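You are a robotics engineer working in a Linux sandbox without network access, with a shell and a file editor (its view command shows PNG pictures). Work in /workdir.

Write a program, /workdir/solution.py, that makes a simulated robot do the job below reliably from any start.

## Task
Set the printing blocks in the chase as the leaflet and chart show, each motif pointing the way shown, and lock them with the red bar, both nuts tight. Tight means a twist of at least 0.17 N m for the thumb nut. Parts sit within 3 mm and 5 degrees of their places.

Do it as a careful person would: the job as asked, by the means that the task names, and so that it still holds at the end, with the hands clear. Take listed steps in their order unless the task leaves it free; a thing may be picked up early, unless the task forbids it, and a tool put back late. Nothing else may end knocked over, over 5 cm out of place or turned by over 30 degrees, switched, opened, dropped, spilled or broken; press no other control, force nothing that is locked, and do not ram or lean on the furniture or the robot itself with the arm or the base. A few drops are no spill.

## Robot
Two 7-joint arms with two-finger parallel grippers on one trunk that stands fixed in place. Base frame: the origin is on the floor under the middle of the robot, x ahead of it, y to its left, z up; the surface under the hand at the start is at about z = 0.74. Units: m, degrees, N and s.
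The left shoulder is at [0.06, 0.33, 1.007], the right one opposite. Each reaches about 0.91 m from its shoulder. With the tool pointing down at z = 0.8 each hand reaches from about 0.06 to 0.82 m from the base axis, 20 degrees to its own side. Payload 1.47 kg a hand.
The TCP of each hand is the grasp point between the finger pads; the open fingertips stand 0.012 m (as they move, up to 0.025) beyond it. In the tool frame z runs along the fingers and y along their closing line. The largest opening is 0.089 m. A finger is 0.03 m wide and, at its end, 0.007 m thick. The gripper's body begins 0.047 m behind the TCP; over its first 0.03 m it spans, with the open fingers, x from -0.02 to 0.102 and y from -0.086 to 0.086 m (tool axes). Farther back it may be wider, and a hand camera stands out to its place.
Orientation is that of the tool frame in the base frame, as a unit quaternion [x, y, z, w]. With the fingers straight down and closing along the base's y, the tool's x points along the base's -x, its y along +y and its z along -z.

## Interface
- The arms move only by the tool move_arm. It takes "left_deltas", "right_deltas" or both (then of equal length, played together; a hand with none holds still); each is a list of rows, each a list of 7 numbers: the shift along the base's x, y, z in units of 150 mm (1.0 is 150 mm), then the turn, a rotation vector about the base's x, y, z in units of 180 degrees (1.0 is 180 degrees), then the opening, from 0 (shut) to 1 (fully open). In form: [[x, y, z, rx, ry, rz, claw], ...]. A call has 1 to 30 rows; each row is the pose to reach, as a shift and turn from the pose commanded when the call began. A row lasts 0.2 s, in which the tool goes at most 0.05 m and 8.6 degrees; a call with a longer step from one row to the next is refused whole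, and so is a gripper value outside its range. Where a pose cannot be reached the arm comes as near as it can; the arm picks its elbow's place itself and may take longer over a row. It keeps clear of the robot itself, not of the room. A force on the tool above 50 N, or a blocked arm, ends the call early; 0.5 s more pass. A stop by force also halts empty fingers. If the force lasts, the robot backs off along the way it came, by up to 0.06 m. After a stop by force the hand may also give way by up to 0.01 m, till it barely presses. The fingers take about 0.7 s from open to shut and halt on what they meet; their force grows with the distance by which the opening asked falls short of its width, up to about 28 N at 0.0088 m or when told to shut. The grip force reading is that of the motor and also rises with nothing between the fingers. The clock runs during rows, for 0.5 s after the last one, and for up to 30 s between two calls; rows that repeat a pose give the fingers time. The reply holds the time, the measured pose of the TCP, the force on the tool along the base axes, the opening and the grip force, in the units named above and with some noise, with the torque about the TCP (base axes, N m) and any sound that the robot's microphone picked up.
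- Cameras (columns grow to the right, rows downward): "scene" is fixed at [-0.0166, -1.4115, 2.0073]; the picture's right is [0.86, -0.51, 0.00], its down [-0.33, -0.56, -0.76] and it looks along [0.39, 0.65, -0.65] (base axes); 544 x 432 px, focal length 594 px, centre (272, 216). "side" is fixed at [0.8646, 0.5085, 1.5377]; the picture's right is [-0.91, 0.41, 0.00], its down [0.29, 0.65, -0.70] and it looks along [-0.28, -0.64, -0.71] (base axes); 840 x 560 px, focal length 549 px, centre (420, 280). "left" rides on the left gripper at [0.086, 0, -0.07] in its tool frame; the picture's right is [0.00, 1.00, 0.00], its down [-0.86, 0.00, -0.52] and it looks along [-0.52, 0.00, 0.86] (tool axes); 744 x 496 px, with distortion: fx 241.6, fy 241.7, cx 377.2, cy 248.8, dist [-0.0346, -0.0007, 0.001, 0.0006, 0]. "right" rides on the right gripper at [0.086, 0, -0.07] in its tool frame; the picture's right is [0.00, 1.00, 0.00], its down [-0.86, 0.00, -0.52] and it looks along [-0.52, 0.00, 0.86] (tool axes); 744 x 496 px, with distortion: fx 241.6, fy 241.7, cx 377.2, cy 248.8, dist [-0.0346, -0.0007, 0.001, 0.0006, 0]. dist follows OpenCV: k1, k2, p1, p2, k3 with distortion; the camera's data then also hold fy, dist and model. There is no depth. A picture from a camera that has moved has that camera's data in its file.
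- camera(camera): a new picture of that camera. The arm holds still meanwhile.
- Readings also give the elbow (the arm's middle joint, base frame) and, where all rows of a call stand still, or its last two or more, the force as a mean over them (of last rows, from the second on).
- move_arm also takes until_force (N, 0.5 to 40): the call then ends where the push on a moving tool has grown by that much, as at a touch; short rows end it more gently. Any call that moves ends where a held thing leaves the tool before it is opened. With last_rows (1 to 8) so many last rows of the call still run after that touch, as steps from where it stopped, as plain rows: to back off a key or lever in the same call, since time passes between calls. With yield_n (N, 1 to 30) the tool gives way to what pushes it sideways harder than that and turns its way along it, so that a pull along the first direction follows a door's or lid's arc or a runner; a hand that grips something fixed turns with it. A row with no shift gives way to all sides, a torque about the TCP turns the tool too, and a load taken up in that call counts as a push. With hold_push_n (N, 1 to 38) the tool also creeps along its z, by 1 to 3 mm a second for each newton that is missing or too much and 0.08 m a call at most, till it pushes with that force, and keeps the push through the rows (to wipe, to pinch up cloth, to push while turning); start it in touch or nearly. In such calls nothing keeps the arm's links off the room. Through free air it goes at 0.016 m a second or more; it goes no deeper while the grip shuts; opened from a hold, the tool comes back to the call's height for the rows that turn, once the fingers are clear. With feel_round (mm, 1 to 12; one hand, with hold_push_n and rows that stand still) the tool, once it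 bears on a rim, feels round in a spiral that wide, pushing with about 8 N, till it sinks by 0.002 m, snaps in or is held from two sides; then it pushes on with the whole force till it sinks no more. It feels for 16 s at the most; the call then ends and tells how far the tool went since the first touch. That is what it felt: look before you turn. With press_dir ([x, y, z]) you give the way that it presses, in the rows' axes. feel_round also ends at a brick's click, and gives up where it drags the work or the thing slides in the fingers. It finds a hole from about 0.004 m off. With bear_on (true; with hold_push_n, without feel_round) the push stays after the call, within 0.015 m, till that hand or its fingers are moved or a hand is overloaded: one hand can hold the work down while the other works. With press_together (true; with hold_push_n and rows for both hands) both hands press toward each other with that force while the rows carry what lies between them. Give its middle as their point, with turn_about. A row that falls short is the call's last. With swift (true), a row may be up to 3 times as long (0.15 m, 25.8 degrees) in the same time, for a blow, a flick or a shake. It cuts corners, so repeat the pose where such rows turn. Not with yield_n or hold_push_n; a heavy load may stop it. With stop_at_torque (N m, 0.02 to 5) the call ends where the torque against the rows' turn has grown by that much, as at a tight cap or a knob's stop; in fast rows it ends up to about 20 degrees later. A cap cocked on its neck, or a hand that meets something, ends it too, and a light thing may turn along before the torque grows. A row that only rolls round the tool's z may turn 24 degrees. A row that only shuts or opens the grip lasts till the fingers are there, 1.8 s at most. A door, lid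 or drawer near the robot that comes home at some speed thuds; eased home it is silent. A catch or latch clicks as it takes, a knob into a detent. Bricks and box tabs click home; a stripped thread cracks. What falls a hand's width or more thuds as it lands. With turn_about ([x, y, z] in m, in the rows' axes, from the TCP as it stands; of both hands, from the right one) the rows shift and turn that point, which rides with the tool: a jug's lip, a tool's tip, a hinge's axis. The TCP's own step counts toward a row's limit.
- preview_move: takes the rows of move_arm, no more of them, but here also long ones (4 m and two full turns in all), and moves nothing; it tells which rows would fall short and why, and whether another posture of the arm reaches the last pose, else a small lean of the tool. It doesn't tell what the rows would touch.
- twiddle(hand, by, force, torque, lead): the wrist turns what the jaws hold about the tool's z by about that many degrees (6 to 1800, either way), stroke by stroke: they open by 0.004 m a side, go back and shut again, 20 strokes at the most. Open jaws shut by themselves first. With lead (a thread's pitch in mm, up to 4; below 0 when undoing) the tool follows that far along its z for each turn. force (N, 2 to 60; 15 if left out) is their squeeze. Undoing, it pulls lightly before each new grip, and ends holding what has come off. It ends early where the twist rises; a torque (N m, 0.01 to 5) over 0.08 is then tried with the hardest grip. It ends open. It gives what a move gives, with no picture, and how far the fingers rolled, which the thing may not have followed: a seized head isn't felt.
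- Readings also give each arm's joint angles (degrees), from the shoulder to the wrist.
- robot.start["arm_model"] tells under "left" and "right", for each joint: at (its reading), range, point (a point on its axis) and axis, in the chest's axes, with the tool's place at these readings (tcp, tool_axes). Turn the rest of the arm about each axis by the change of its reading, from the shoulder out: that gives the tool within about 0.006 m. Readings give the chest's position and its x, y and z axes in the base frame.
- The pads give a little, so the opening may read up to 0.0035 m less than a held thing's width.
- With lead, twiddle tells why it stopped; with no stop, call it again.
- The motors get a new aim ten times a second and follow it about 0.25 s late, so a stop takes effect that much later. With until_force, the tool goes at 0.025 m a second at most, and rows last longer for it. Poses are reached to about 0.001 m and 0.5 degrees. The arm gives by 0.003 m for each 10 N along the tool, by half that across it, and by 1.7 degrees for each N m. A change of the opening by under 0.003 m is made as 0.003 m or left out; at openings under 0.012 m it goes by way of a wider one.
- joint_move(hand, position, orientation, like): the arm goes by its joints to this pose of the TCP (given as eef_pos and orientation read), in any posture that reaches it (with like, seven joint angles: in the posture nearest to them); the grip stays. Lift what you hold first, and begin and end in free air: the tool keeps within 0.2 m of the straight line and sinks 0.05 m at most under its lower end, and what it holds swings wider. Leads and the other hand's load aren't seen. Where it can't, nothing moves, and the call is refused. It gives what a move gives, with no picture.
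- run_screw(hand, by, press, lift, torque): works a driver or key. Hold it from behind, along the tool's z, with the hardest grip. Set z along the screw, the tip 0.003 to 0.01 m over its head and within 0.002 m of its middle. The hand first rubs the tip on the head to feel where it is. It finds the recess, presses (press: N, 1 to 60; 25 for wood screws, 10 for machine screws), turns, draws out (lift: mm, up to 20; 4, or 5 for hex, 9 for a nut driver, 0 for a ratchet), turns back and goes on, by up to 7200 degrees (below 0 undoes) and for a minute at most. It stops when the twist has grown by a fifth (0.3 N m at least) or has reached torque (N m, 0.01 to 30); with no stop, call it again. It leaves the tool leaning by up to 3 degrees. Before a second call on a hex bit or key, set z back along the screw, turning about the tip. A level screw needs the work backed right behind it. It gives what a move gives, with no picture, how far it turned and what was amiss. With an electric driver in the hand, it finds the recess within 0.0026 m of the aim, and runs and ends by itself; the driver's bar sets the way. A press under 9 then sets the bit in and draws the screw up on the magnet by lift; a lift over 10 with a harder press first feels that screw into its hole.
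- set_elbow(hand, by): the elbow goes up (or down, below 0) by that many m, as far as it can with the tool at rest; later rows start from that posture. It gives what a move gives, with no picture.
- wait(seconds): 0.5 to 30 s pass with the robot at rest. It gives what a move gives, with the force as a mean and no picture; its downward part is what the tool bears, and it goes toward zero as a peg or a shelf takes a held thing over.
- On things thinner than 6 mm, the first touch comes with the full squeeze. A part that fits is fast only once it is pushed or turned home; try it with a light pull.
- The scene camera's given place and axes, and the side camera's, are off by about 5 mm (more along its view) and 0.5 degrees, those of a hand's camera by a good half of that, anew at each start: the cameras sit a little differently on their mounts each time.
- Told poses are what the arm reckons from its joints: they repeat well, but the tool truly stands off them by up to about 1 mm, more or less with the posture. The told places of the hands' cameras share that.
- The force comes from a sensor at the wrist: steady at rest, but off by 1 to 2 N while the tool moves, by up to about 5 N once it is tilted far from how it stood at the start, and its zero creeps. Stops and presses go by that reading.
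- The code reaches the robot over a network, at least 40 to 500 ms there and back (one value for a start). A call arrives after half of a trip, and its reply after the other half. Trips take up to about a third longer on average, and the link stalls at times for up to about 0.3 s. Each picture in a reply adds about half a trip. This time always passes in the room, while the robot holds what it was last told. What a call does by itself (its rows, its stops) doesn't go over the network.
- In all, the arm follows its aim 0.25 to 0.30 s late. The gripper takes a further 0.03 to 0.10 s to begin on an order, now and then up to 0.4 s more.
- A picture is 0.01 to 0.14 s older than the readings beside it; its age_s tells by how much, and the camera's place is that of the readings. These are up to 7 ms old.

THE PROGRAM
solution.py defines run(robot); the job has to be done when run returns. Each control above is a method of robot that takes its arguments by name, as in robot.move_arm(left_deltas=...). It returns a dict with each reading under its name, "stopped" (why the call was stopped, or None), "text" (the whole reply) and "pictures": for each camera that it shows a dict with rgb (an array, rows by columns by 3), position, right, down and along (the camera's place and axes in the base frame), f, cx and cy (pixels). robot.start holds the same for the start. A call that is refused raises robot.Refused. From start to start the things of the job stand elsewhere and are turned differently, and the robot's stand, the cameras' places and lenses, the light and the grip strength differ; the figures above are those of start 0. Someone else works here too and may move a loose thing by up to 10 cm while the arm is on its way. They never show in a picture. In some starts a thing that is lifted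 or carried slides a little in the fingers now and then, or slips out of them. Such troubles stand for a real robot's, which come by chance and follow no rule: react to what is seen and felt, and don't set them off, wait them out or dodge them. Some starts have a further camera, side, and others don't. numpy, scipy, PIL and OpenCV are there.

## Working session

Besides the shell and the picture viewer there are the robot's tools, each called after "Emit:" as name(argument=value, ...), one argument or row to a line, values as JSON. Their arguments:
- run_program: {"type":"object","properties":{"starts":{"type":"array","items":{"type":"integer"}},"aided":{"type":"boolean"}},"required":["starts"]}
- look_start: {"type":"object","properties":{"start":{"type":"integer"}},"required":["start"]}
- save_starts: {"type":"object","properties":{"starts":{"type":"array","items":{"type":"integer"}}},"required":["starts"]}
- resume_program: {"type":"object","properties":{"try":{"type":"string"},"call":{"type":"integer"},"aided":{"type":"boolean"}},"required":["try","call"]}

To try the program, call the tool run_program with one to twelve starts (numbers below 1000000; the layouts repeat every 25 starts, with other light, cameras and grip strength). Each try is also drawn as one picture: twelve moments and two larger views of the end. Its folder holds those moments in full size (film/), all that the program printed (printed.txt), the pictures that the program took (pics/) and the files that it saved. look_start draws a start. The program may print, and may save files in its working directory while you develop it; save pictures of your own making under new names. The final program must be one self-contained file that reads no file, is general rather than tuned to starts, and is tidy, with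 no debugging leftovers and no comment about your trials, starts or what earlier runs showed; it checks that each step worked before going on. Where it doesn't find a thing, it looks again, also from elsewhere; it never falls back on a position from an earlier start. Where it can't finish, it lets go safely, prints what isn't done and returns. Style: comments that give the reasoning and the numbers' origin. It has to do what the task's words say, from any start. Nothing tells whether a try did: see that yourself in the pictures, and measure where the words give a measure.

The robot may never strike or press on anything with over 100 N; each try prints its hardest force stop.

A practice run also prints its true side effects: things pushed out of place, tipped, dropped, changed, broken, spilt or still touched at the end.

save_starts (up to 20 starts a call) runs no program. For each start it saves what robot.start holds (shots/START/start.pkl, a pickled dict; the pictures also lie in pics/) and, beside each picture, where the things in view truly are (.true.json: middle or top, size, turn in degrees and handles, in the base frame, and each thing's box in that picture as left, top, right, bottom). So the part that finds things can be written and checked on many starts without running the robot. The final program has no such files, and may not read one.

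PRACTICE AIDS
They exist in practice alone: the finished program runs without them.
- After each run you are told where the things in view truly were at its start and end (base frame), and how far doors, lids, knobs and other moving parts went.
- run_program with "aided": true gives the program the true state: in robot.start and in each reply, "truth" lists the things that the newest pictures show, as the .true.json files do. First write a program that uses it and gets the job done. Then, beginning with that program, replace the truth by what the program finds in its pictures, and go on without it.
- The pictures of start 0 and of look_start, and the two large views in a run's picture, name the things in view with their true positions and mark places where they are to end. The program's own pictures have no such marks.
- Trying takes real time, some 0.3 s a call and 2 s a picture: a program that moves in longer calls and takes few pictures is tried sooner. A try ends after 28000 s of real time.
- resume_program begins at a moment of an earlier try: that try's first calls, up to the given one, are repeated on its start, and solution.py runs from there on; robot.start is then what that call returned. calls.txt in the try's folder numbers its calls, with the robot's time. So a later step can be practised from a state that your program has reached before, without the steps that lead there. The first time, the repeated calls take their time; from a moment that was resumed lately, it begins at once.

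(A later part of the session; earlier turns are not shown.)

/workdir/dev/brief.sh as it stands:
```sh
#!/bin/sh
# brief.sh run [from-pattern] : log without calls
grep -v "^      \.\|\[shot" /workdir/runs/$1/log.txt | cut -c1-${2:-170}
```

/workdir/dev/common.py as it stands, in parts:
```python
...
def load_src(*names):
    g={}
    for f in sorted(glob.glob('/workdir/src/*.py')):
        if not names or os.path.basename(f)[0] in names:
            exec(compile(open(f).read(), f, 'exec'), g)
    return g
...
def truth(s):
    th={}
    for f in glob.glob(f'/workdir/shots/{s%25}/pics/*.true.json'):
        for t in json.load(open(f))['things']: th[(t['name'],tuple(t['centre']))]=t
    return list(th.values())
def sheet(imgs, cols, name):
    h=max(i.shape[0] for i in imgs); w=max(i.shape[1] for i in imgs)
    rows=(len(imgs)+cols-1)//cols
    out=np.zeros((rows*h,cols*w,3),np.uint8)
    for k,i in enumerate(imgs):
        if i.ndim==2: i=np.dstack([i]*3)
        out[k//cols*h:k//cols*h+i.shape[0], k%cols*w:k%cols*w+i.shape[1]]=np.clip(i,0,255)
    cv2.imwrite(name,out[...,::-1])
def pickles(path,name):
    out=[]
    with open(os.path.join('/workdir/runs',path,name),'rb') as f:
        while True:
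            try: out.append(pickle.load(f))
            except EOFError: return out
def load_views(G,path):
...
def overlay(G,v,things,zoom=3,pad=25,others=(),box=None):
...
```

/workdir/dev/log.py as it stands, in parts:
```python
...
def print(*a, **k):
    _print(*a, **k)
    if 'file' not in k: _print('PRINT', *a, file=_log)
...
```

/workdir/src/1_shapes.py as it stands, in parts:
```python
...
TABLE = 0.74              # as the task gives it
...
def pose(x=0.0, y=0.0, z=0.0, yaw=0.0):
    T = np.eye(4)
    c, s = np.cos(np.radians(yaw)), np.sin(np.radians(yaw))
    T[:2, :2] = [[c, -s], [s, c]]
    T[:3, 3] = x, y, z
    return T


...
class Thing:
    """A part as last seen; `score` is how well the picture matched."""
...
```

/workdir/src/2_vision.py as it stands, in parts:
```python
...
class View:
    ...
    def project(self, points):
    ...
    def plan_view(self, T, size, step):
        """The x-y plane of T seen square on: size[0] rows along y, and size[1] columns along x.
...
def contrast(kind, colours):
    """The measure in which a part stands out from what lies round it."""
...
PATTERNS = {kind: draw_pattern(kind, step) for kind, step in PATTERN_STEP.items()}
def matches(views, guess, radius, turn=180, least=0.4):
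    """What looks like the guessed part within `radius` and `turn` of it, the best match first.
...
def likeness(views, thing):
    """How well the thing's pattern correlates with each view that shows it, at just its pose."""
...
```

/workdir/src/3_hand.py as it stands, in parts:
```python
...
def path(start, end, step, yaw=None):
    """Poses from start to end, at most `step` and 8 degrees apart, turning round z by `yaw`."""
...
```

View /workdir/runs/018_start30/film.png

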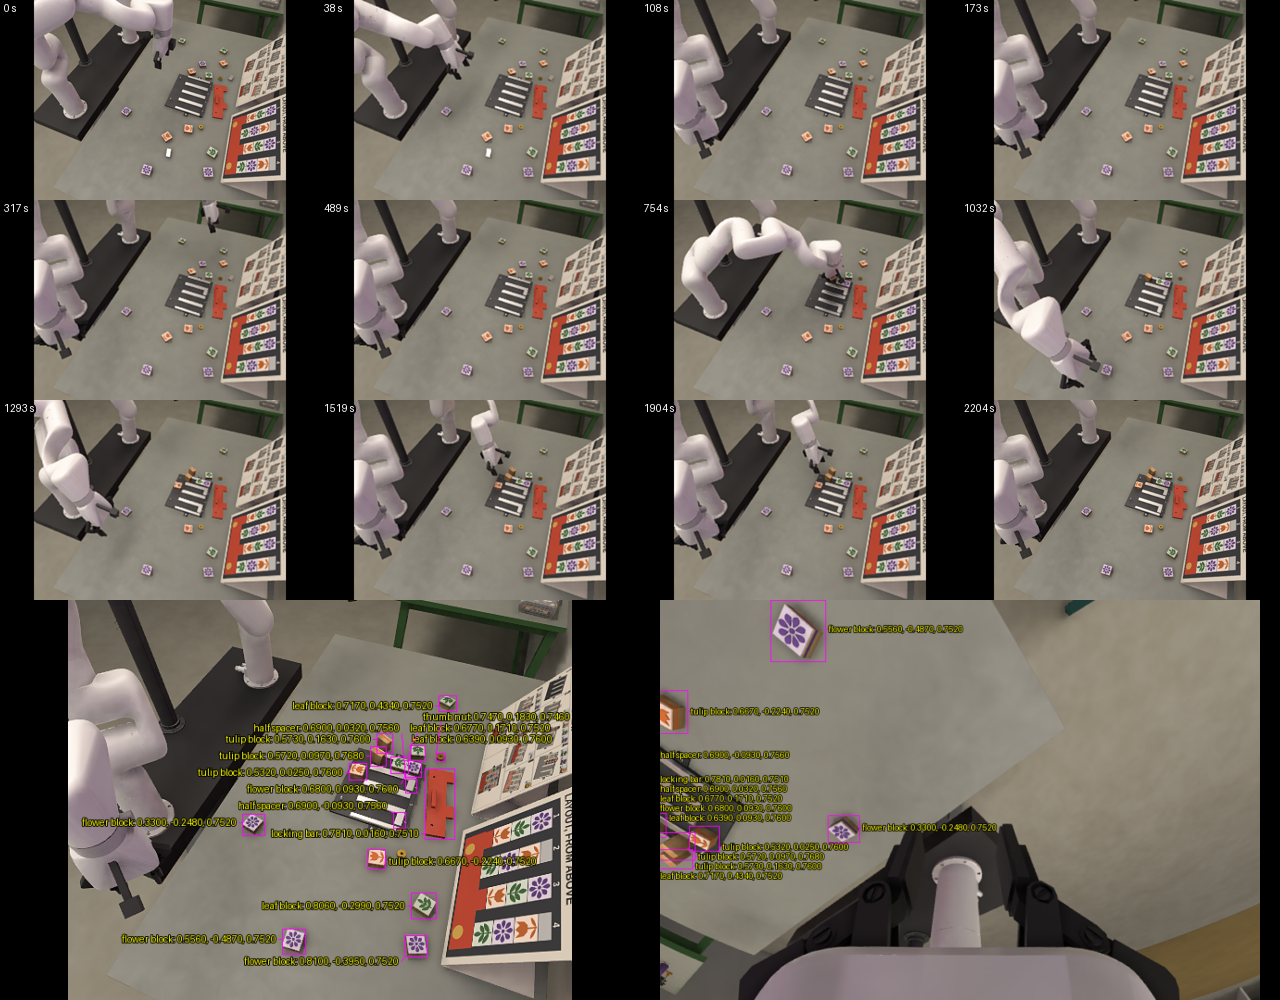

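```bash
cd /workdir && dev/brief.sh 018_start30 220 | sed -n 150,290p | grep -v "fit chase"
```

```text
  pick tulip(569.8 166.9 739.8 y-138.8 t0.0) 
      fit tulip [87] pre 0.92 score 1.00 (570.5 166.5 739.8 y-138.8 t0.0) d [-0.3  0.7 -0.1] [ 0.  0. -0.]
   = descend -0.1 0.0s
  put_in tulip(570.5 166.5 739.8 y-138.8 t0.0)   the tulip of column 1
PRINT the tulip of column 1: FORCED DROP of a tulip
  get_clear
  survey
  overview 
      TRUE tulip[586 109 766] y-41 t15
   = find_loose {'tulip': 1} tu(582,-303,740 t0)0.78 fl(556,-486,740 t0)0.80 le(676,171,740 t0)0.80 tu(667,-223,740 t0)0.81 fl(810,-394,740 t0)0.81 nu(723,-185,739 t0)0.81 tu(739,311,740 t0)0.84 le(806,-298,739 t0)0.85 f
  look_round 
   = find_strays {} tu(586,112,755 t16)0.94 tu(582,-303,740 t0)0.78 fl(556,-486,740 t0)0.80 le(676,171,740 t0)0.80 tu(667,-223,740 t0)0.81 fl(810,-394,740 t0)0.81 nu(723,-185,739 t0)0.81 tu(739,311,740 t0)0.84 le(806,-29
  work_on the tulip of column 1
   = next_move direct True cost 0.2 right tulip(586.3 112.4 754.9 y-39.3 t15.9) lean 0 width 40 drop (594.1 93.8 748.0 y-0.0 t0.0) 0.3s
  pick tulip(586.3 112.4 754.9 y-39.3 t15.9) 
      fit tulip [100] pre 0.92 score 0.95 (586.2 112.4 755.1 y-39.4 t14.4) d [-0.   0.   0.3] [-1.1 -0.9  0.1]
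   = descend -0.1 0.0s
  put_in tulip(586.2 112.4 755.1 y-39.4 t14.4)   the tulip of column 1
PRINT the tulip of column 1: FORCED DROP of a tulip
  get_clear
  survey
  overview 
      TRUE tulip[567  97 768] y158 t90
   = find_loose {'tulip': 1} tu(582,-303,740 t0)0.74 tu(667,-223,740 t0)0.77 fl(810,-394,740 t0)0.77 fl(556,-486,740 t0)0.81 tu(739,312,740 t0)0.83 le(676,171,740 t0)0.83 nu(723,-185,739 t0)0.84 le(806,-298,739 t0)0.85 n
  look_round 
   = find_strays {'tulip': 1} tu(582,-303,740 t0)0.74 tu(667,-223,740 t0)0.77 fl(810,-394,740 t0)0.77 fl(556,-486,740 t0)0.81 tu(739,312,740 t0)0.83 le(676,171,740 t0)0.83 nu(723,-185,739 t0)0.84 le(806,-298,739 t0)0.85 
  look_round 
   = find_strays {'tulip': 1} tu(582,-303,740 t0)0.74 tu(667,-223,740 t0)0.77 fl(810,-394,740 t0)0.77 fl(556,-486,740 t0)0.81 tu(739,312,740 t0)0.83 le(676,171,740 t0)0.83 nu(723,-185,739 t0)0.84 le(806,-298,739 t0)0.85 
  overview 
   = find_loose {'tulip': 1} fl(810,-394,739 t0)0.76 tu(582,-303,740 t0)0.78 le(717,434,740 t0)0.79 tu(667,-223,740 t0)0.80 fl(556,-486,740 t0)0.80 tu(739,312,740 t0)0.81 nu(723,-185,739 t0)0.83 fl(330,-248,740 t0)0.83 n
   = find_strays {'tulip': 1} fl(810,-394,739 t0)0.76 tu(582,-303,740 t0)0.78 le(717,434,740 t0)0.79 tu(667,-223,740 t0)0.80 fl(556,-486,740 t0)0.80 tu(739,312,740 t0)0.81 nu(723,-185,739 t0)0.83 fl(330,-248,740 t0)0.83 
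   = find_strays {'tulip': 1} fl(810,-394,739 t0)0.76 tu(582,-303,740 t0)0.78 le(717,434,740 t0)0.79 tu(667,-223,740 t0)0.80 fl(556,-486,740 t0)0.80 tu(739,312,740 t0)0.81 nu(723,-185,739 t0)0.83 fl(330,-248,740 t0)0.83 
  work_on the tulip of column 1
   = next_move direct True cost 0.9 right tulip(581.8 -303.0 739.8 y54.6 t0.0) lean 0 width 40 drop (594.1 93.8 748.0 y-0.0 t0.0) 0.4s
  pick tulip(581.8 -303.0 739.8 y54.6 t0.0) 
      fit tulip [129] pre 0.95 score 0.99 (581.8 -303.2 739.7 y54.6 t0.0) d [-0.2 -0.1 -0.1] [0.  0.  0.1]
   = descend 0.2 0.0s
  put_in tulip(581.8 -303.2 739.7 y54.6 t0.0)   the tulip of column 1
      held tulip [130] 0.92 a0.5 z-0.9 c-0.4 
   = descend 39.5 0.0s
      held tulip [131] 0.88 a0.1 z-0.1 c-0.4 
   = descend 40.0 0.0s
      TRUE tulip[568  97 768] y158 t90
      held tulip [132] 0.88 a0.6 z-0.4 c-0.3 
   = descend 39.7 0.0s
      held tulip [133] 0.94 a0.1 z-0.1 c-0.4 
   = descend 40.2 0.0s
PRINT the tulip of column 1: the tulip of column 1 doesn't go in
  get_clear
   = descend 0.1 0.0s
  survey
  overview 
      TRUE tulip[568  97 768] y147 t90
   = find_loose {'tulip': 1} tu(581,-303,740 t0)0.73 tu(667,-223,740 t0)0.79 le(676,171,740 t0)0.80 fl(810,-394,740 t0)0.80 fl(556,-486,740 t0)0.81 le(806,-298,739 t0)0.83 le(717,434,741 t0)0.84 tu(739,311,740 t0)0.84 fl
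  look_round 
   = find_strays {'tulip': 1} tu(581,-303,740 t0)0.73 tu(667,-223,740 t0)0.79 le(676,171,740 t0)0.80 fl(810,-394,740 t0)0.80 fl(556,-486,740 t0)0.81 le(806,-298,739 t0)0.83 le(717,434,741 t0)0.84 tu(739,311,740 t0)0.84 f
  look_round 
   = find_strays {'tulip': 1} tu(581,-303,740 t0)0.73 tu(667,-223,740 t0)0.79 le(676,171,740 t0)0.80 fl(810,-394,740 t0)0.80 fl(556,-486,740 t0)0.81 le(806,-298,739 t0)0.83 le(717,434,741 t0)0.84 tu(739,311,740 t0)0.84 f
  overview 
   = find_loose {'tulip': 1} le(717,434,740 t0)0.75 fl(810,-394,740 t0)0.77 tu(581,-303,740 t0)0.77 tu(667,-223,740 t0)0.80 fl(556,-486,740 t0)0.80 tu(739,311,740 t0)0.80 nu(747,183,739 t0)0.83 le(806,-298,739 t0)0.83 fl
   = find_strays {'tulip': 1} le(717,434,740 t0)0.75 fl(810,-394,740 t0)0.77 tu(581,-303,740 t0)0.77 tu(667,-223,740 t0)0.80 fl(556,-486,740 t0)0.80 tu(739,311,740 t0)0.80 nu(747,183,739 t0)0.83 le(806,-298,739 t0)0.83 f
   = find_strays {'tulip': 1} le(717,434,740 t0)0.75 fl(810,-394,740 t0)0.77 tu(581,-303,740 t0)0.77 tu(667,-223,740 t0)0.80 fl(556,-486,740 t0)0.80 tu(739,311,740 t0)0.80 nu(747,183,739 t0)0.83 le(806,-298,739 t0)0.83 f
  work_on the tulip of column 1
   = next_move direct True cost 0.7 left tulip(739.4 311.4 739.7 y-135.6 t0.0) lean 0 width 40 drop (594.1 93.8 748.0 y-0.0 t0.0) 0.3s
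  pick tulip(739.4 311.4 739.7 y-135.6 t0.0) 
      fit tulip [162] pre 0.94 score 1.00 (740.0 311.5 739.4 y-135.6 t0.0) d [-0.4  0.3 -0.3] [0. 0. 0.]
   = descend 0.4 0.0s
  put_in tulip(740.0 311.5 739.4 y-135.6 t0.0)   the tulip of column 1
PRINT the tulip of column 1: FORCED DROP of a tulip
  get_clear
  survey
  overview 
      TRUE tulip[568  96 768] y156 t90 tulip[573 163 760] y152 t90
   = find_loose {'tulip': 2} tu(581,-303,740 t0)0.76 fl(809,-394,740 t0)0.78 tu(667,-223,739 t0)0.81 fl(556,-486,740 t0)0.81 le(676,171,740 t0)0.82 fl(330,-248,740 t0)0.83 le(806,-298,739 t0)0.84 nu(723,-185,739 t0)0.86 
  look_round 
   = find_strays {'tulip': 2} tu(581,-303,740 t0)0.76 fl(809,-394,740 t0)0.78 tu(667,-223,739 t0)0.81 fl(556,-486,740 t0)0.81 le(676,171,740 t0)0.82 fl(330,-248,740 t0)0.83 le(806,-298,739 t0)0.84 nu(723,-185,739 t0)0.86
  look_round 
   = find_strays {'tulip': 2} tu(581,-303,740 t0)0.76 fl(809,-394,740 t0)0.78 tu(667,-223,739 t0)0.81 fl(556,-486,740 t0)0.81 le(676,171,740 t0)0.82 fl(330,-248,740 t0)0.83 le(806,-298,739 t0)0.84 nu(723,-185,739 t0)0.86
  overview 
   = find_loose {'tulip': 2} fl(810,-395,740 t0)0.74 tu(581,-303,740 t0)0.77 tu(667,-223,740 t0)0.79 fl(330,-248,740 t0)0.81 fl(556,-486,740 t0)0.82 le(717,434,740 t0)0.82 nu(747,183,739 t0)0.83 le(806,-298,739 t0)0.85 l
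   = find_strays {'tulip': 2} fl(810,-395,740 t0)0.74 tu(581,-303,740 t0)0.77 tu(667,-223,740 t0)0.79 fl(330,-248,740 t0)0.81 fl(556,-486,740 t0)0.82 le(717,434,740 t0)0.82 nu(747,183,739 t0)0.83 le(806,-298,739 t0)0.85 
   = find_strays {'tulip': 2} fl(810,-395,740 t0)0.74 tu(581,-303,740 t0)0.77 tu(667,-223,740 t0)0.79 fl(330,-248,740 t0)0.81 fl(556,-486,740 t0)0.82 le(717,434,740 t0)0.82 nu(747,183,739 t0)0.83 le(806,-298,739 t0)0.85 
  work_on the tulip of column 1
   = next_move direct True cost 0.9 right tulip(581.1 -302.8 739.8 y54.4 t0.0) lean 0 width 40 drop (594.1 93.8 748.0 y-0.0 t0.0) 0.3s
  pick tulip(581.1 -302.8 739.8 y54.4 t0.0) 
      fit tulip [191] pre 0.94 score 0.97 (580.6 -303.0 739.7 y54.4 t0.0) d [-0.5  0.3 -0.1] [0. 0. 0.]
   = descend -0.2 0.0s
  put_in tulip(580.6 -303.0 739.7 y54.4 t0.0)   the tulip of column 1
PRINT the tulip of column 1: FORCED DROP of a tulip
  get_clear
  survey
  overview 
   = find_loose {'tulip': 3} fl(809,-394,740 t0)0.76 fl(556,-486,740 t0)0.78 le(676,171,740 t0)0.80 tu(667,-223,740 t0)0.82 nu(723,-185,739 t0)0.85 le(806,-298,739 t0)0.85 nu(747,183,739 t0)0.86 fl(330,-248,740 t0)0.86 l
  look_round 
   = find_strays {'tulip': 2} tu(529,20,748 t1)0.82 fl(809,-394,740 t0)0.76 fl(556,-486,740 t0)0.78 le(676,171,740 t0)0.80 tu(667,-223,740 t0)0.82 nu(723,-185,739 t0)0.85 le(806,-298,739 t0)0.85 nu(747,183,739 t0)0.86 fl
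  look_round 
   = find_strays {'tulip': 2} tu(529,20,748 t1)0.82 fl(809,-394,740 t0)0.76 fl(556,-486,740 t0)0.78 le(676,171,740 t0)0.80 tu(667,-223,740 t0)0.82 nu(723,-185,739 t0)0.85 le(806,-298,739 t0)0.85 nu(747,183,739 t0)0.86 fl
  overview 
   = find_loose {'tulip': 3} fl(810,-394,740 t0)0.73 fl(556,-486,740 t0)0.79 tu(667,-223,740 t0)0.81 le(717,434,740 t0)0.82 nu(723,-185,739 t0)0.83 nu(747,183,739 t0)0.83 le(806,-298,740 t0)0.83 fl(330,-248,740 t0)0.83 l
   = find_strays {'tulip': 2} tu(529,20,748 t1)0.82 fl(810,-394,740 t0)0.73 fl(556,-486,740 t0)0.79 tu(667,-223,740 t0)0.81 le(717,434,740 t0)0.82 nu(723,-185,739 t0)0.83 nu(747,183,739 t0)0.83 le(806,-298,740 t0)0.83 fl
   = find_strays {'tulip': 2} tu(529,20,748 t1)0.82 fl(810,-394,740 t0)0.73 fl(556,-486,740 t0)0.79 tu(667,-223,740 t0)0.81 le(717,434,740 t0)0.82 nu(723,-185,739 t0)0.83 nu(747,183,739 t0)0.83 le(806,-298,740 t0)0.83 fl
  work_on the tulip of column 1
   = next_move direct True cost 0.3 right tulip(529.0 19.7 747.8 y4.4 t1.3) lean 0 width 40 drop (594.1 93.8 748.0 y-0.0 t0.0) 0.3s
  pick tulip(529.0 19.7 747.8 y4.4 t1.3) 
      fit tulip [220] pre 0.87 score 0.74 (528.6 20.7 748.1 y4.3 t1.4) d [1.1 1.  0.3] [ 1.3 -2.4 -0.1]
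   = descend 0.3 0.0s
  put_in tulip(528.6 20.7 748.1 y4.3 t1.4)   the tulip of column 1
      held tulip [221] 0.98 a-0.2 z-1.0 c-0.1 
   = descend 40.0 0.0s
      TRUE tulip[568  96 768] y157 t90 tulip[573 163 760] y152 t90
      held tulip [222] 0.99 a-0.1 z-0.9 c-0.2 
   = descend 39.9 0.0s
      TRUE tulip[568  96 768] y13 t90 tulip[573 163 760] y152 t90
      held tulip [223] 0.98 a0.0 z-0.8 c-0.2 
   = descend 39.8 0.0s
      TRUE tulip[569  96 768] y157 t90 tulip[573 163 760] y152 t90
      held tulip [224] 0.97 a-0.1 z-1.0 c-0.2 
   = descend 39.8 0.0s
PRINT the tulip of column 1: the tulip of column 1 doesn't go in
  get_clear
   = descend -0.0 0.0s
  survey
  overview 
   = find_loose {'tulip': 3} fl(809,-395,740 t0)0.78 tu(667,-223,740 t0)0.79 fl(556,-486,740 t0)0.81 nu(723,-185,739 t0)0.82 le(676,171,740 t0)0.82 fl(330,-248,740 t0)0.83 le(806,-298,739 t0)0.85 le(717,434,740 t0)0.87 n
  look_round 
   = find_strays {'tulip': 2} tu(531,21,748 t1)0.89 fl(809,-395,740 t0)0.78 tu(667,-223,740 t0)0.79 fl(556,-486,740 t0)0.81 nu(723,-185,739 t0)0.82 le(676,171,740 t0)0.82 fl(330,-248,740 t0)0.83 le(806,-298,739 t0)0.85 l
  look_round 
   = find_strays {'tulip': 2} tu(531,21,748 t1)0.89 fl(809,-395,740 t0)0.78 tu(667,-223,740 t0)0.79 fl(556,-486,740 t0)0.81 nu(723,-185,739 t0)0.82 le(676,171,740 t0)0.82 fl(330,-248,740 t0)0.83 le(806,-298,739 t0)0.85 l
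  overview 
   = find_loose {'tulip': 3} fl(810,-394,740 t0)0.72 tu(667,-223,740 t0)0.79 fl(330,-248,740 t0)0.81 le(806,-298,740 t0)0.81 le(717,434,740 t0)0.82 nu(723,-185,739 t0)0.82 fl(556,-486,740 t0)0.82 nu(747,183,739 t0)0.83 l
   = find_strays {'tulip': 2} tu(531,21,748 t1)0.89 fl(810,-394,740 t0)0.72 tu(667,-223,740 t0)0.79 fl(330,-248,740 t0)0.81 le(806,-298,740 t0)0.81 le(717,434,740 t0)0.82 nu(723,-185,739 t0)0.82 fl(556,-486,740 t0)0.82 n
   = find_strays {'tulip': 2} tu(531,21,748 t1)0.89 fl(810,-394,740 t0)0.72 tu(667,-223,740 t0)0.79 fl(330,-248,740 t0)0.81 le(806,-298,740 t0)0.81 le(717,434,740 t0)0.82 nu(723,-185,739 t0)0.82 fl(556,-486,740 t0)0.82 n
  work_on the tulip of column 1
```

```bash
cd /workdir && cat dev/common.py; cat dev/t17.py; ls runs/018_start30 runs/018_start30/pics | head -30
```

```text
import pickle, glob, json, os, sys, numpy as np, cv2
def load_src(*names):
    g={}
    for f in sorted(glob.glob('/workdir/src/*.py')):
        if not names or os.path.basename(f)[0] in names:
            exec(compile(open(f).read(), f, 'exec'), g)
    return g
def shots(path):
    out=[]
    with open(os.path.join('/workdir/runs',path,'shots.pkl'),'rb') as f:
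        while True:
            try: out.append(pickle.load(f))
            except EOFError: return out
def truth(s):
    th={}
    for f in glob.glob(f'/workdir/shots/{s%25}/pics/*.true.json'):
        for t in json.load(open(f))['things']: th[(t['name'],tuple(t['centre']))]=t
    return list(th.values())
def sheet(imgs, cols, name):
    h=max(i.shape[0] for i in imgs); w=max(i.shape[1] for i in imgs)
    rows=(len(imgs)+cols-1)//cols
    out=np.zeros((rows*h,cols*w,3),np.uint8)
    for k,i in enumerate(imgs):
        if i.ndim==2: i=np.dstack([i]*3)
        out[k//cols*h:k//cols*h+i.shape[0], k%cols*w:k%cols*w+i.shape[1]]=np.clip(i,0,255)
    cv2.imwrite(name,out[...,::-1])
def pickles(path,name):
    out=[]
    with open(os.path.join('/workdir/runs',path,name),'rb') as f:
        while True:
            try: out.append(pickle.load(f))
            except EOFError: return out
def load_views(G,path):
    out=[]
    files=sorted((f for f in glob.glob(f'/workdir/runs/{path}/pics/*.png') if '/000_' not in f),key=lambda f:int(os.path.basename(f).split('_')[0]))
    for x in shots(path):
        if 'rgb' not in x['pic']:
            f=files[len(out)]; assert x['h'] in f
            x['pic']['rgb']=cv2.imread(f)[...,::-1]
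        v=G['View'](x['pic'],x['tool'],x['opening'],x['mount'],x['table']); v.h=x['h']; v.mount=x['mount']; v.number=len(out)
        out.append(v)
    return out
def overlay(G,v,things,zoom=3,pad=25,others=(),box=None):
    im=cv2.resize(v.rgb.astype(np.uint8),None,fx=zoom,fy=zoom,interpolation=cv2.INTER_CUBIC)
    alluv=[]
    for t in things:
        p,uv,n,k=v.find_edges(t,others,2.5)
        m=v.project(G['transform'](t.T,p)) if len(p) else np.zeros((0,2))
        for a,b in zip(m,uv):
            cv2.circle(im,tuple(np.round((a+.5)*zoom-.5).astype(int).tolist()),1,(255,0,0),-1)
            cv2.circle(im,tuple(np.round((b+.5)*zoom-.5).astype(int).tolist()),1,(0,255,255),-1)
        alluv.append(v.project(G['transform'](t.T,t.shape.edges[:,0])))
    a=np.vstack(alluv); lo=np.maximum(a.min(0)-pad,0).astype(int)*zoom; hi=(a.max(0)+pad).astype(int)*zoom
    if box: lo=np.array(box[:2])*zoom; hi=np.array(box[2:])*zoom
    return im[lo[1]:hi[1],lo[0]:hi[0]]
# stray search on the close views of a run: t17.py RUN [which sets]
import sys,time,re; sys.path.insert(0,'dev')
from common import *
G=load_src('1','2','3','4'); globals().update(G)
run=sys.argv[1]; vs=load_views(G,run); log=open(f'runs/{run}/log.txt').read()
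ch=[f for f in pickles(run,'fits.pkl') if f['kind']=='chase'][0]
P={p.name:p for p in leaflet()}
ims=[]
for k,m in enumerate(re.finditer('look_over_chase|look_round',log)):
    if len(sys.argv)>2 and str(k) not in sys.argv[2].split(','): continue
    ns=[int(x) for x in re.findall(r'\[shot (\d+)',log[m.start():])[:4]]
    tb=Table([],Thing('chase',ch['T']),None)
    cur=re.findall(r'work_on (.*)',log[:m.start()])[-1].strip()
    for p in leaflet():
        if p.name==cur: break
        tb.placed[p.name]=Thing(p.kind,ch['T']@p.T)
    line=re.findall(r'= find_loose (.*)',log[:m.start()])[-1]
    for kk,x,y in re.findall(r'(\w\w)\((-?\d+),(-?\d+)',line):
        kind=[n for n in KIT if n[:2]==kk][0]
        if len(sys.argv)>3 and kind in sys.argv[3].split(','): continue
        g=matches([vs[n] for n in range(ns[0]-8,ns[0])],Thing(kind,pose(int(x)/1000,int(y)/1000,TABLE)),.005,least=.2)
        tb.loose.append(g[0] if g else Thing(kind,pose(int(x)/1000,int(y)/1000,TABLE)))
    t=time.time(); miss=dict(tb.missing()); n0=len(tb.loose)
    found=tb.find_strays([vs[n] for n in ns],ch['T']@pose(-.09))
    print(k,miss,'%.1fs'%(time.time()-t),' '.join('%s%s(%.0f,%.0f,%.0f y%.0f t%.0f)%.2f'%('*' if p in tb.loose else '',p.kind[:2],*transform(p.T,(0,0,.012))*1000,yaw_of(p.T),tilt_of(p.T),p.score) for p in sorted(found,key=lambda p:-p.score)[:7]))
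    ims+=[overlay(G,vs[n],[p],zoom=3,pad=10) for p in tb.loose[n0:] for n in ns if likeness([vs[n]],p)]
if ims: sheet(ims[:24],6,'/tmp/a.png')
runs/018_start30:
calls.txt
film
film.png
fits.pkl
log.txt
pics
printed.txt
shots.pkl
solution.py
truth.pkl

runs/018_start30/pics:
000_left.json
000_left.png
000_right.json
000_right.png
000_scene.json
000_scene.png
000_side.json
000_side.png
009_left.json
009_left.png
012_left.json
012_left.png
016_left.json
016_left.png
019_left.json
019_left.png
025_right.json
```

```bash
cd /workdir && cat > dev/t18.py <<'E'
import sys; sys.path.insert(0,'dev')
from common import *
G=load_src('1','2','3','4'); globals().update(G)
vs=load_views(G,'018_start30')
sp=Thing('spacer',pose(.8073,.2111,.7387,-13.3))
ims=[overlay(G,vs[n],[sp],zoom=4,pad=25) for n in (12,21,66,75)]
for n in (108,109,110,111): 
    v=vs[n]; uv=v.project(np.array([[.567,.097,.768]]))[0].astype(int)
    ims.append(cv2.resize(v.rgb[max(uv[1]-55,0):uv[1]+55,max(uv[0]-55,0):uv[0]+55],None,fx=3.4,fy=3.4,interpolation=cv2.INTER_CUBIC))
for n in (171,172,173,174): 
    v=vs[n]; uv=v.project(np.array([[.57,.13,.765]]))[0].astype(int)
    ims.append(cv2.resize(v.rgb[max(uv[1]-70,0):uv[1]+70,max(uv[0]-70,0):uv[0]+70],None,fx=2.7,fy=2.7,interpolation=cv2.INTER_CUBIC))
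sheet(ims,4,'/tmp/a.png')
E
python dev/t18.py; python - <<'E'
import sys; sys.path.insert(0,'/workdir/dev')
from common import *
t=pickles('018_start30','truth.pkl')
print(len(t)); print([x for x in t[172][1] if x['tilt']>3])
E
```

```text
357
[{'name': 'tulip block', 'centre': [0.568, 0.096, 0.768], 'size': [0.04, 0.04, 0.023], 'yaw': 66.0, 'tilt': 90, 'foot_top_z': [0.748, 0.788]}, {'name': 'tulip block', 'centre': [0.573, 0.163, 0.76], 'size': [0.04, 0.04, 0.023], 'yaw': 62.0, 'tilt': 90, 'foot_top_z': [0.74, 0.78]}]
```

View /tmp/a.png

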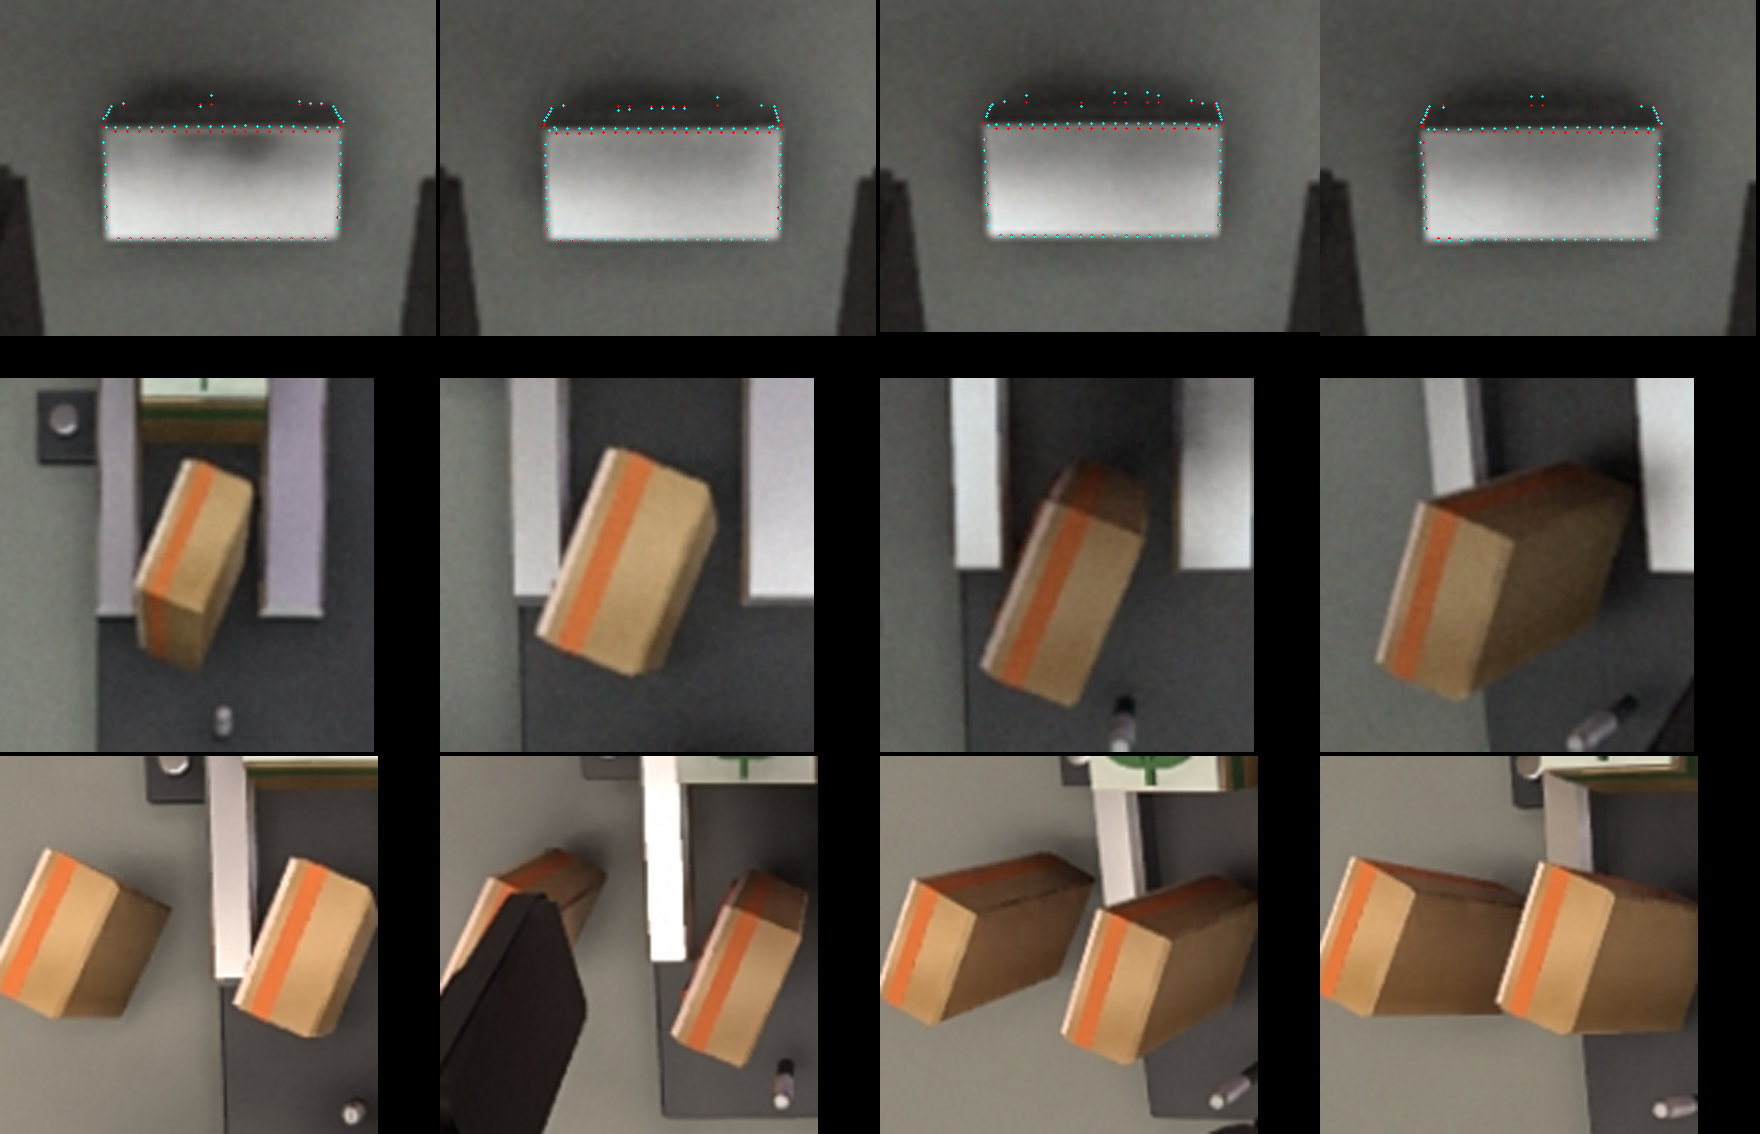

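```bash
cd /workdir && cat > dev/t18.py <<'E'
import sys; sys.path.insert(0,'dev')
from common import *
G=load_src('1','2','3','4'); globals().update(G)
vs=load_views(G,'018_start30')
ims=[]
for n,sp in [(n,Thing('spacer',pose(.8073,.2111,.7387,-13.3))) for n in (12,21,75)]+[(8,Thing('spacer',pose(.6183,-.375,.739,12.3))),(77,Thing('spacer',pose(.4253,.1496,.7398,-30)))]:
    c,w=vs[n].plan_view(sp.T@pose(z=.015),(45,45),.0015)
    ims+=[cv2.resize(c*100,None,fx=5,fy=5,interpolation=cv2.INTER_NEAREST),cv2.resize(contrast('spacer',c)*255,None,fx=5,fy=5,interpolation=cv2.INTER_NEAREST)]
    print(n,likeness([vs[n]],sp),vs[n].table_colour)
ims.append(cv2.resize(PATTERNS['spacer']*255,None,fx=5,fy=5,interpolation=cv2.INTER_NEAREST))
sheet(ims,6,'/tmp/a.png')
E
python dev/t18.py; for r in runs/0[01]*; do [ -f $r/log.txt ] && grep -h "fit spacer" $r/log.txt | grep -v "pre 1.00" | awk -v r=$(basename $r) '{printf "%s/%s ", $5,$7} END {if (NR) print r}'; done; ls runs
```

```text
12 [np.float32(0.4202809)] [116. 118. 109.]
21 [np.float32(0.53269535)] [116. 118. 109.]
75 [np.float32(0.5275103)] [116. 118. 109.]
8 [np.float32(0.79681116)] [135. 128. 117.]
77 [np.float32(0.71055275)] [135. 128. 117.]
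0.74/0.95 0.70/0.86 0.70/0.94 0.64/0.85 0.70/0.90 0.76/0.82 0.63/0.71 0.63/0.71 0.63/0.79 008_start0
0.67/1.00 0.44/0.21 0.41/0.00 0.76/1.00 009_start0
0.82/0.79 0.68/0.85 009_start28
0.63/0.84 0.65/0.93 0.72/0.86 010_start25
0.58/0.89 0.72/0.80 010_start26
0.76/0.91 0.71/0.88 010_start27
0.81/0.89 0.73/0.95 010_start28
0.79/0.82 0.73/0.89 016_start29
0.69/0.89 0.68/0.82 016_start40
0.71/0.94 0.51/0.63 0.42/0.65 0.49/0.69 0.46/0.67 0.49/0.63 0.49/0.63 0.46/0.82 0.42/0.82 0.53/0.80 0.63/0.90 018_start30
003_start0
004_start0
005_start0
006_start0
007_start15
007_start16
007_start18
007_start6
008_start0
009_start0
009_start28
010_start25
010_start26
010_start27
010_start28
011_start28
012_start28
013_start28
014_start28
015_start28
016_start29
016_start40
017_start30
017_start31
017_start32
017_start33
018_start30
```

View /tmp/a.png

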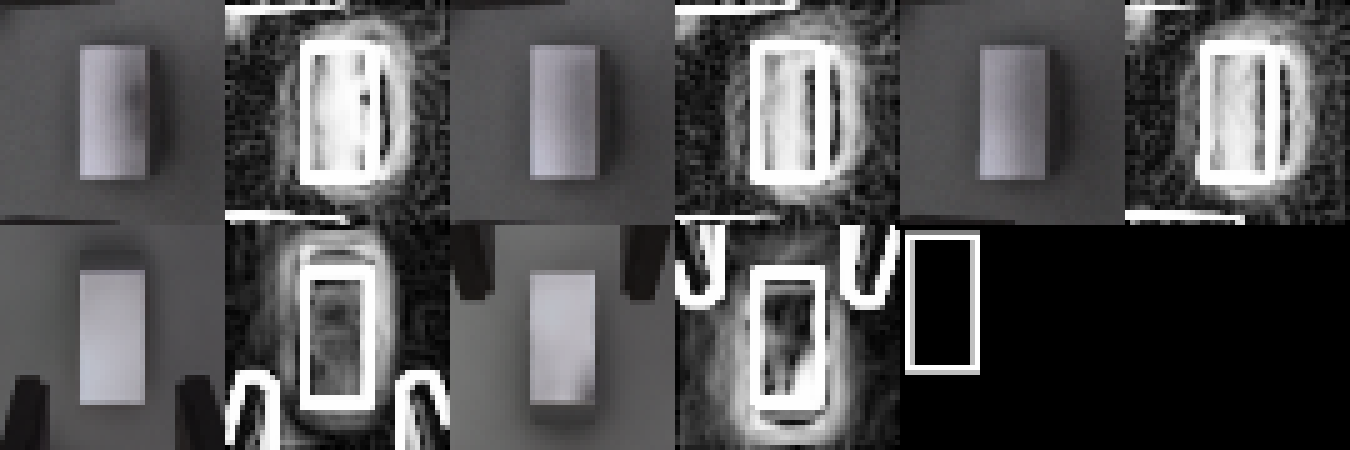

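```bash
cd /workdir && cat > dev/t19.py <<'E'
# spacer measure comparison
import sys,time; sys.path.insert(0,'dev')
from common import *
G=load_src('1','2','3','4'); globals().update(G)
old=G['contrast']
def mk(scale,k):
    def c(kind,colours):
        if kind!='spacer': return old(kind,colours)
        dx, dy = (cv2.Sobel(colours, cv2.CV_32F, *d) / 8 for d in ((1, 0), (0, 1)))
        g=np.sqrt((dx * dx + dy * dy).mean(-1))
        if k: g=cv2.morphologyEx(g,cv2.MORPH_TOPHAT,np.ones((k,k)))
        return np.tanh(g/scale)
    return c
M={'old':mk(.06,0),'t5/.06':mk(.06,5),'t5/.04':mk(.04,5),'t4/.04':mk(.04,4),'t3/.04':mk(.04,3)}
for run in sorted(os.listdir('runs')):
    if not os.path.exists(f'runs/{run}/fits.pkl') or run[:3] not in ('007','008','010','016','018'): continue
    try: vs=load_views(G,run)
    except Exception as e: print(run,e); continue
    tr=[t['centre'] for t in truth(int(run.split('start')[1])) if 'spacer' in t['name']]
    close=[f for f in pickles(run,'fits.pkl') if f['kind']=='spacer' and len(f['shots'])==1 and f['score']>.6 and not f.get('held') and f['T'][2,3]<.744][:4]
    print(run)
    for n,m in M.items():
        G['contrast']=m
        g=matches(vs[:8],Thing('spacer',pose(.55,-.05,TABLE)),.72,least=.35)
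        isT=lambda p:min(np.hypot(*(p.T[:2,3]-t[:2])) for t in tr)<.006
        T=[p for p in g if isT(p)]; F=[p for p in g if not isT(p) and not (.48<p.T[0,3]<.77 and abs(p.T[1,3])<.14)][:3]
        print('  %-7s true %s false %s close %s'%(n,' '.join('%.2f'%p.score for p in T),' '.join('%.2f'%p.score for p in F),' '.join('%.2f'%(likeness([vs[f['shots'][0]]],Thing('spacer',f['T'])) or [0])[0] for f in close)))
E
timeout 570 python dev/t19.py
```

```text
008_start0
  old     true 0.35 false 0.54 0.51 0.51 close 0.83 0.64 0.75 0.82
  t5/.06  true 0.39 false 0.55 0.55 0.55 close 0.89 0.82 0.88 0.90
  t5/.04  true 0.40 false 0.55 0.53 0.52 close 0.85 0.77 0.85 0.86
  t4/.04  true 0.43 false 0.53 0.53 0.53 close 0.83 0.72 0.81 0.85
  t3/.04  true 0.40 false 0.62 0.62 0.60 close 0.94 0.93 0.95 0.94
010_start25
  old     true 0.72 0.58 false 0.56 0.54 0.54 close 0.72 0.68 0.75
  t5/.06  true 0.76 0.62 false 0.62 0.62 0.61 close 0.85 0.86 0.87
  t5/.04  true 0.74 0.60 false 0.60 0.60 0.59 close 0.81 0.82 0.83
  t4/.04  true 0.74 0.59 false 0.66 0.62 0.61 close 0.78 0.75 0.79
  t3/.04  true 0.79 0.65 false 0.79 0.76 0.75 close 0.93 0.93 0.94
010_start26
  old     true 0.72 0.67 false 0.61 0.55 0.54 close 0.68 0.78
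  t5/.06  true 0.76 0.69 false 0.64 0.58 0.58 close 0.82 0.80
  t5/.04  true 0.73 0.68 false 0.64 0.59 0.57 close 0.77 0.76
  t4/.04  true 0.72 0.69 false 0.57 0.56 0.54 close 0.72 0.76
  t3/.04  true 0.87 0.77 false 0.68 0.62 0.60 close 0.93 0.94
010_start27
  old     true 0.64 0.60 false 0.55 0.54 0.53 close 0.74 0.77
  t5/.06  true 0.68 0.60 false 0.57 0.55 0.54 close 0.82 0.82
  t5/.04  true 0.65 0.60 false 0.58 0.54 0.52 close 0.77 0.78
  t4/.04  true 0.66 0.61 false 0.54 0.53 0.52 close 0.74 0.77
  t3/.04  true 0.81 0.71 false 0.78 0.66 0.60 close 0.92 0.93
010_start28
  old     true 0.71 0.65 false 0.54 0.53 0.51 close 0.88 0.74
  t5/.06  true 0.74 0.69 false 0.58 0.54 0.54 close 0.92 0.83
  t5/.04  true 0.72 0.66 false 0.55 0.53 0.53 close 0.88 0.80
  t4/.04  true 0.73 0.66 false 0.55 0.53 0.52 close 0.87 0.78
  t3/.04  true 0.78 0.77 false 0.69 0.59 0.58 close 0.94 0.93
016_start29
  old     true 0.67 0.64 false 0.55 0.53 0.53 close 0.78 0.73
  t5/.06  true 0.70 0.68 false 0.58 0.56 0.55 close 0.87 0.84
  t5/.04  true 0.66 0.66 false 0.55 0.55 0.54 close 0.82 0.78
  t4/.04  true 0.66 0.65 false 0.54 0.54 0.54 close 0.80 0.76
  t3/.04  true 0.82 0.76 false 0.72 0.70 0.67 close 0.92 0.93
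016_start40
  old     true 0.70 0.67 false 0.59 0.58 0.54 close 0.79 0.71
  t5/.06  true 0.73 0.70 false 0.63 0.59 0.58 close 0.81 0.76
  t5/.04  true 0.69 0.68 false 0.62 0.57 0.57 close 0.76 0.71
  t4/.04  true 0.70 0.69 false 0.59 0.59 0.58 close 0.75 0.70
  t3/.04  true 0.87 0.85 false 0.77 0.71 0.69 close 0.93 0.90
018_start30
  old     true 0.67 0.66 false 0.56 0.52 0.50 close 0.81 0.54 0.54 0.55
  t5/.06  true 0.71 0.68 false 0.57 0.56 0.52 close 0.85 0.86 0.86 0.85
  t5/.04  true 0.70 0.67 false 0.55 0.54 0.51 close 0.81 0.81 0.81 0.80
  t4/.04  true 0.68 0.67 false 0.55 0.55 0.54 close 0.79 0.74 0.74 0.73
  t3/.04  true 0.79 0.66 false 0.68 0.59 0.58 close 0.95 0.92 0.92 0.92
```

```bash
cd /workdir && cat > dev/t18.py <<'E'
import sys; sys.path.insert(0,'dev')
from common import *
G=load_src('1','2','3','4'); globals().update(G)
vs=load_views(G,'018_start30')
ims=[]
for n in (108,109,110,111,171,173):
    c,w=vs[n].plan_view(pose(.567 if n<150 else .573,.097 if n<150 else .163,.788 if n<150 else .780,68 if n<150 else 62),(161,121),.0004)
    ims+=[cv2.resize(c*120,None,fx=2,fy=2)]
    if n in (109,171): print(np.round(c[60:100].mean(0)[25:95:2],2).T)
sheet(ims,6,'/tmp/a.png')
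import json
s=pickle.load(open('shots/0/start.pkl','rb')); print(s['arm_model']['left']['range'])
E
python dev/t18.py
```

```text
[[0.9  0.94 1.17 1.4  1.56 1.61 1.6  1.61 1.61 1.61 1.61 1.61 1.61 1.61
  1.62 1.63 1.68 1.68 1.68 1.73 1.74 1.73 1.69 1.66 1.65 1.6  1.61 1.83
  1.87 1.37 0.82 0.85 1.03 1.23 1.4 ]
 [0.72 0.74 0.93 1.14 1.27 1.31 1.31 1.31 1.31 1.31 1.31 1.32 1.32 1.32
  1.32 1.33 1.3  1.15 1.   0.95 0.95 0.94 0.95 1.06 1.23 1.28 1.33 1.57
  1.65 1.21 0.72 0.78 0.97 1.17 1.35]
 [0.55 0.55 0.71 0.88 0.99 1.02 1.01 1.02 1.02 1.03 1.03 1.03 1.02 1.03
  1.03 1.03 1.   0.81 0.63 0.56 0.56 0.55 0.58 0.72 0.93 1.01 1.12 1.47
  1.63 1.21 0.73 0.82 1.04 1.25 1.45]]
[[0.88 0.89 1.06 1.4  1.52 1.6  1.64 1.63 1.63 1.64 1.64 1.65 1.65 1.65
  1.66 1.66 1.67 1.71 1.72 1.73 1.78 1.8  1.8  1.76 1.73 1.73 1.67 1.67
  1.85 1.84 1.37 1.06 1.04 1.05 1.07]
 [0.69 0.69 0.83 1.15 1.25 1.31 1.34 1.33 1.33 1.34 1.34 1.35 1.35 1.36
  1.36 1.37 1.37 1.34 1.19 1.02 0.99 0.99 0.99 1.   1.1  1.29 1.34 1.39
  1.67 1.74 1.28 1.02 1.03 1.05 1.06]
 [0.49 0.47 0.58 0.87 0.93 0.98 1.   0.99 0.99 1.   1.01 1.01 1.01 1.02
  1.02 1.03 1.02 0.99 0.81 0.62 0.57 0.56 0.56 0.58 0.71 0.93 1.01 1.12
  1.52 1.67 1.23 0.98 1.02 1.04 1.05]]
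[[-175.0, 175.0], [-116.0, 118.0], [-175.0, 175.0], [-3.0, 181.0], [-175.0, 175.0], [-95.0, 178.0], [-175.0, 175.0]]
```

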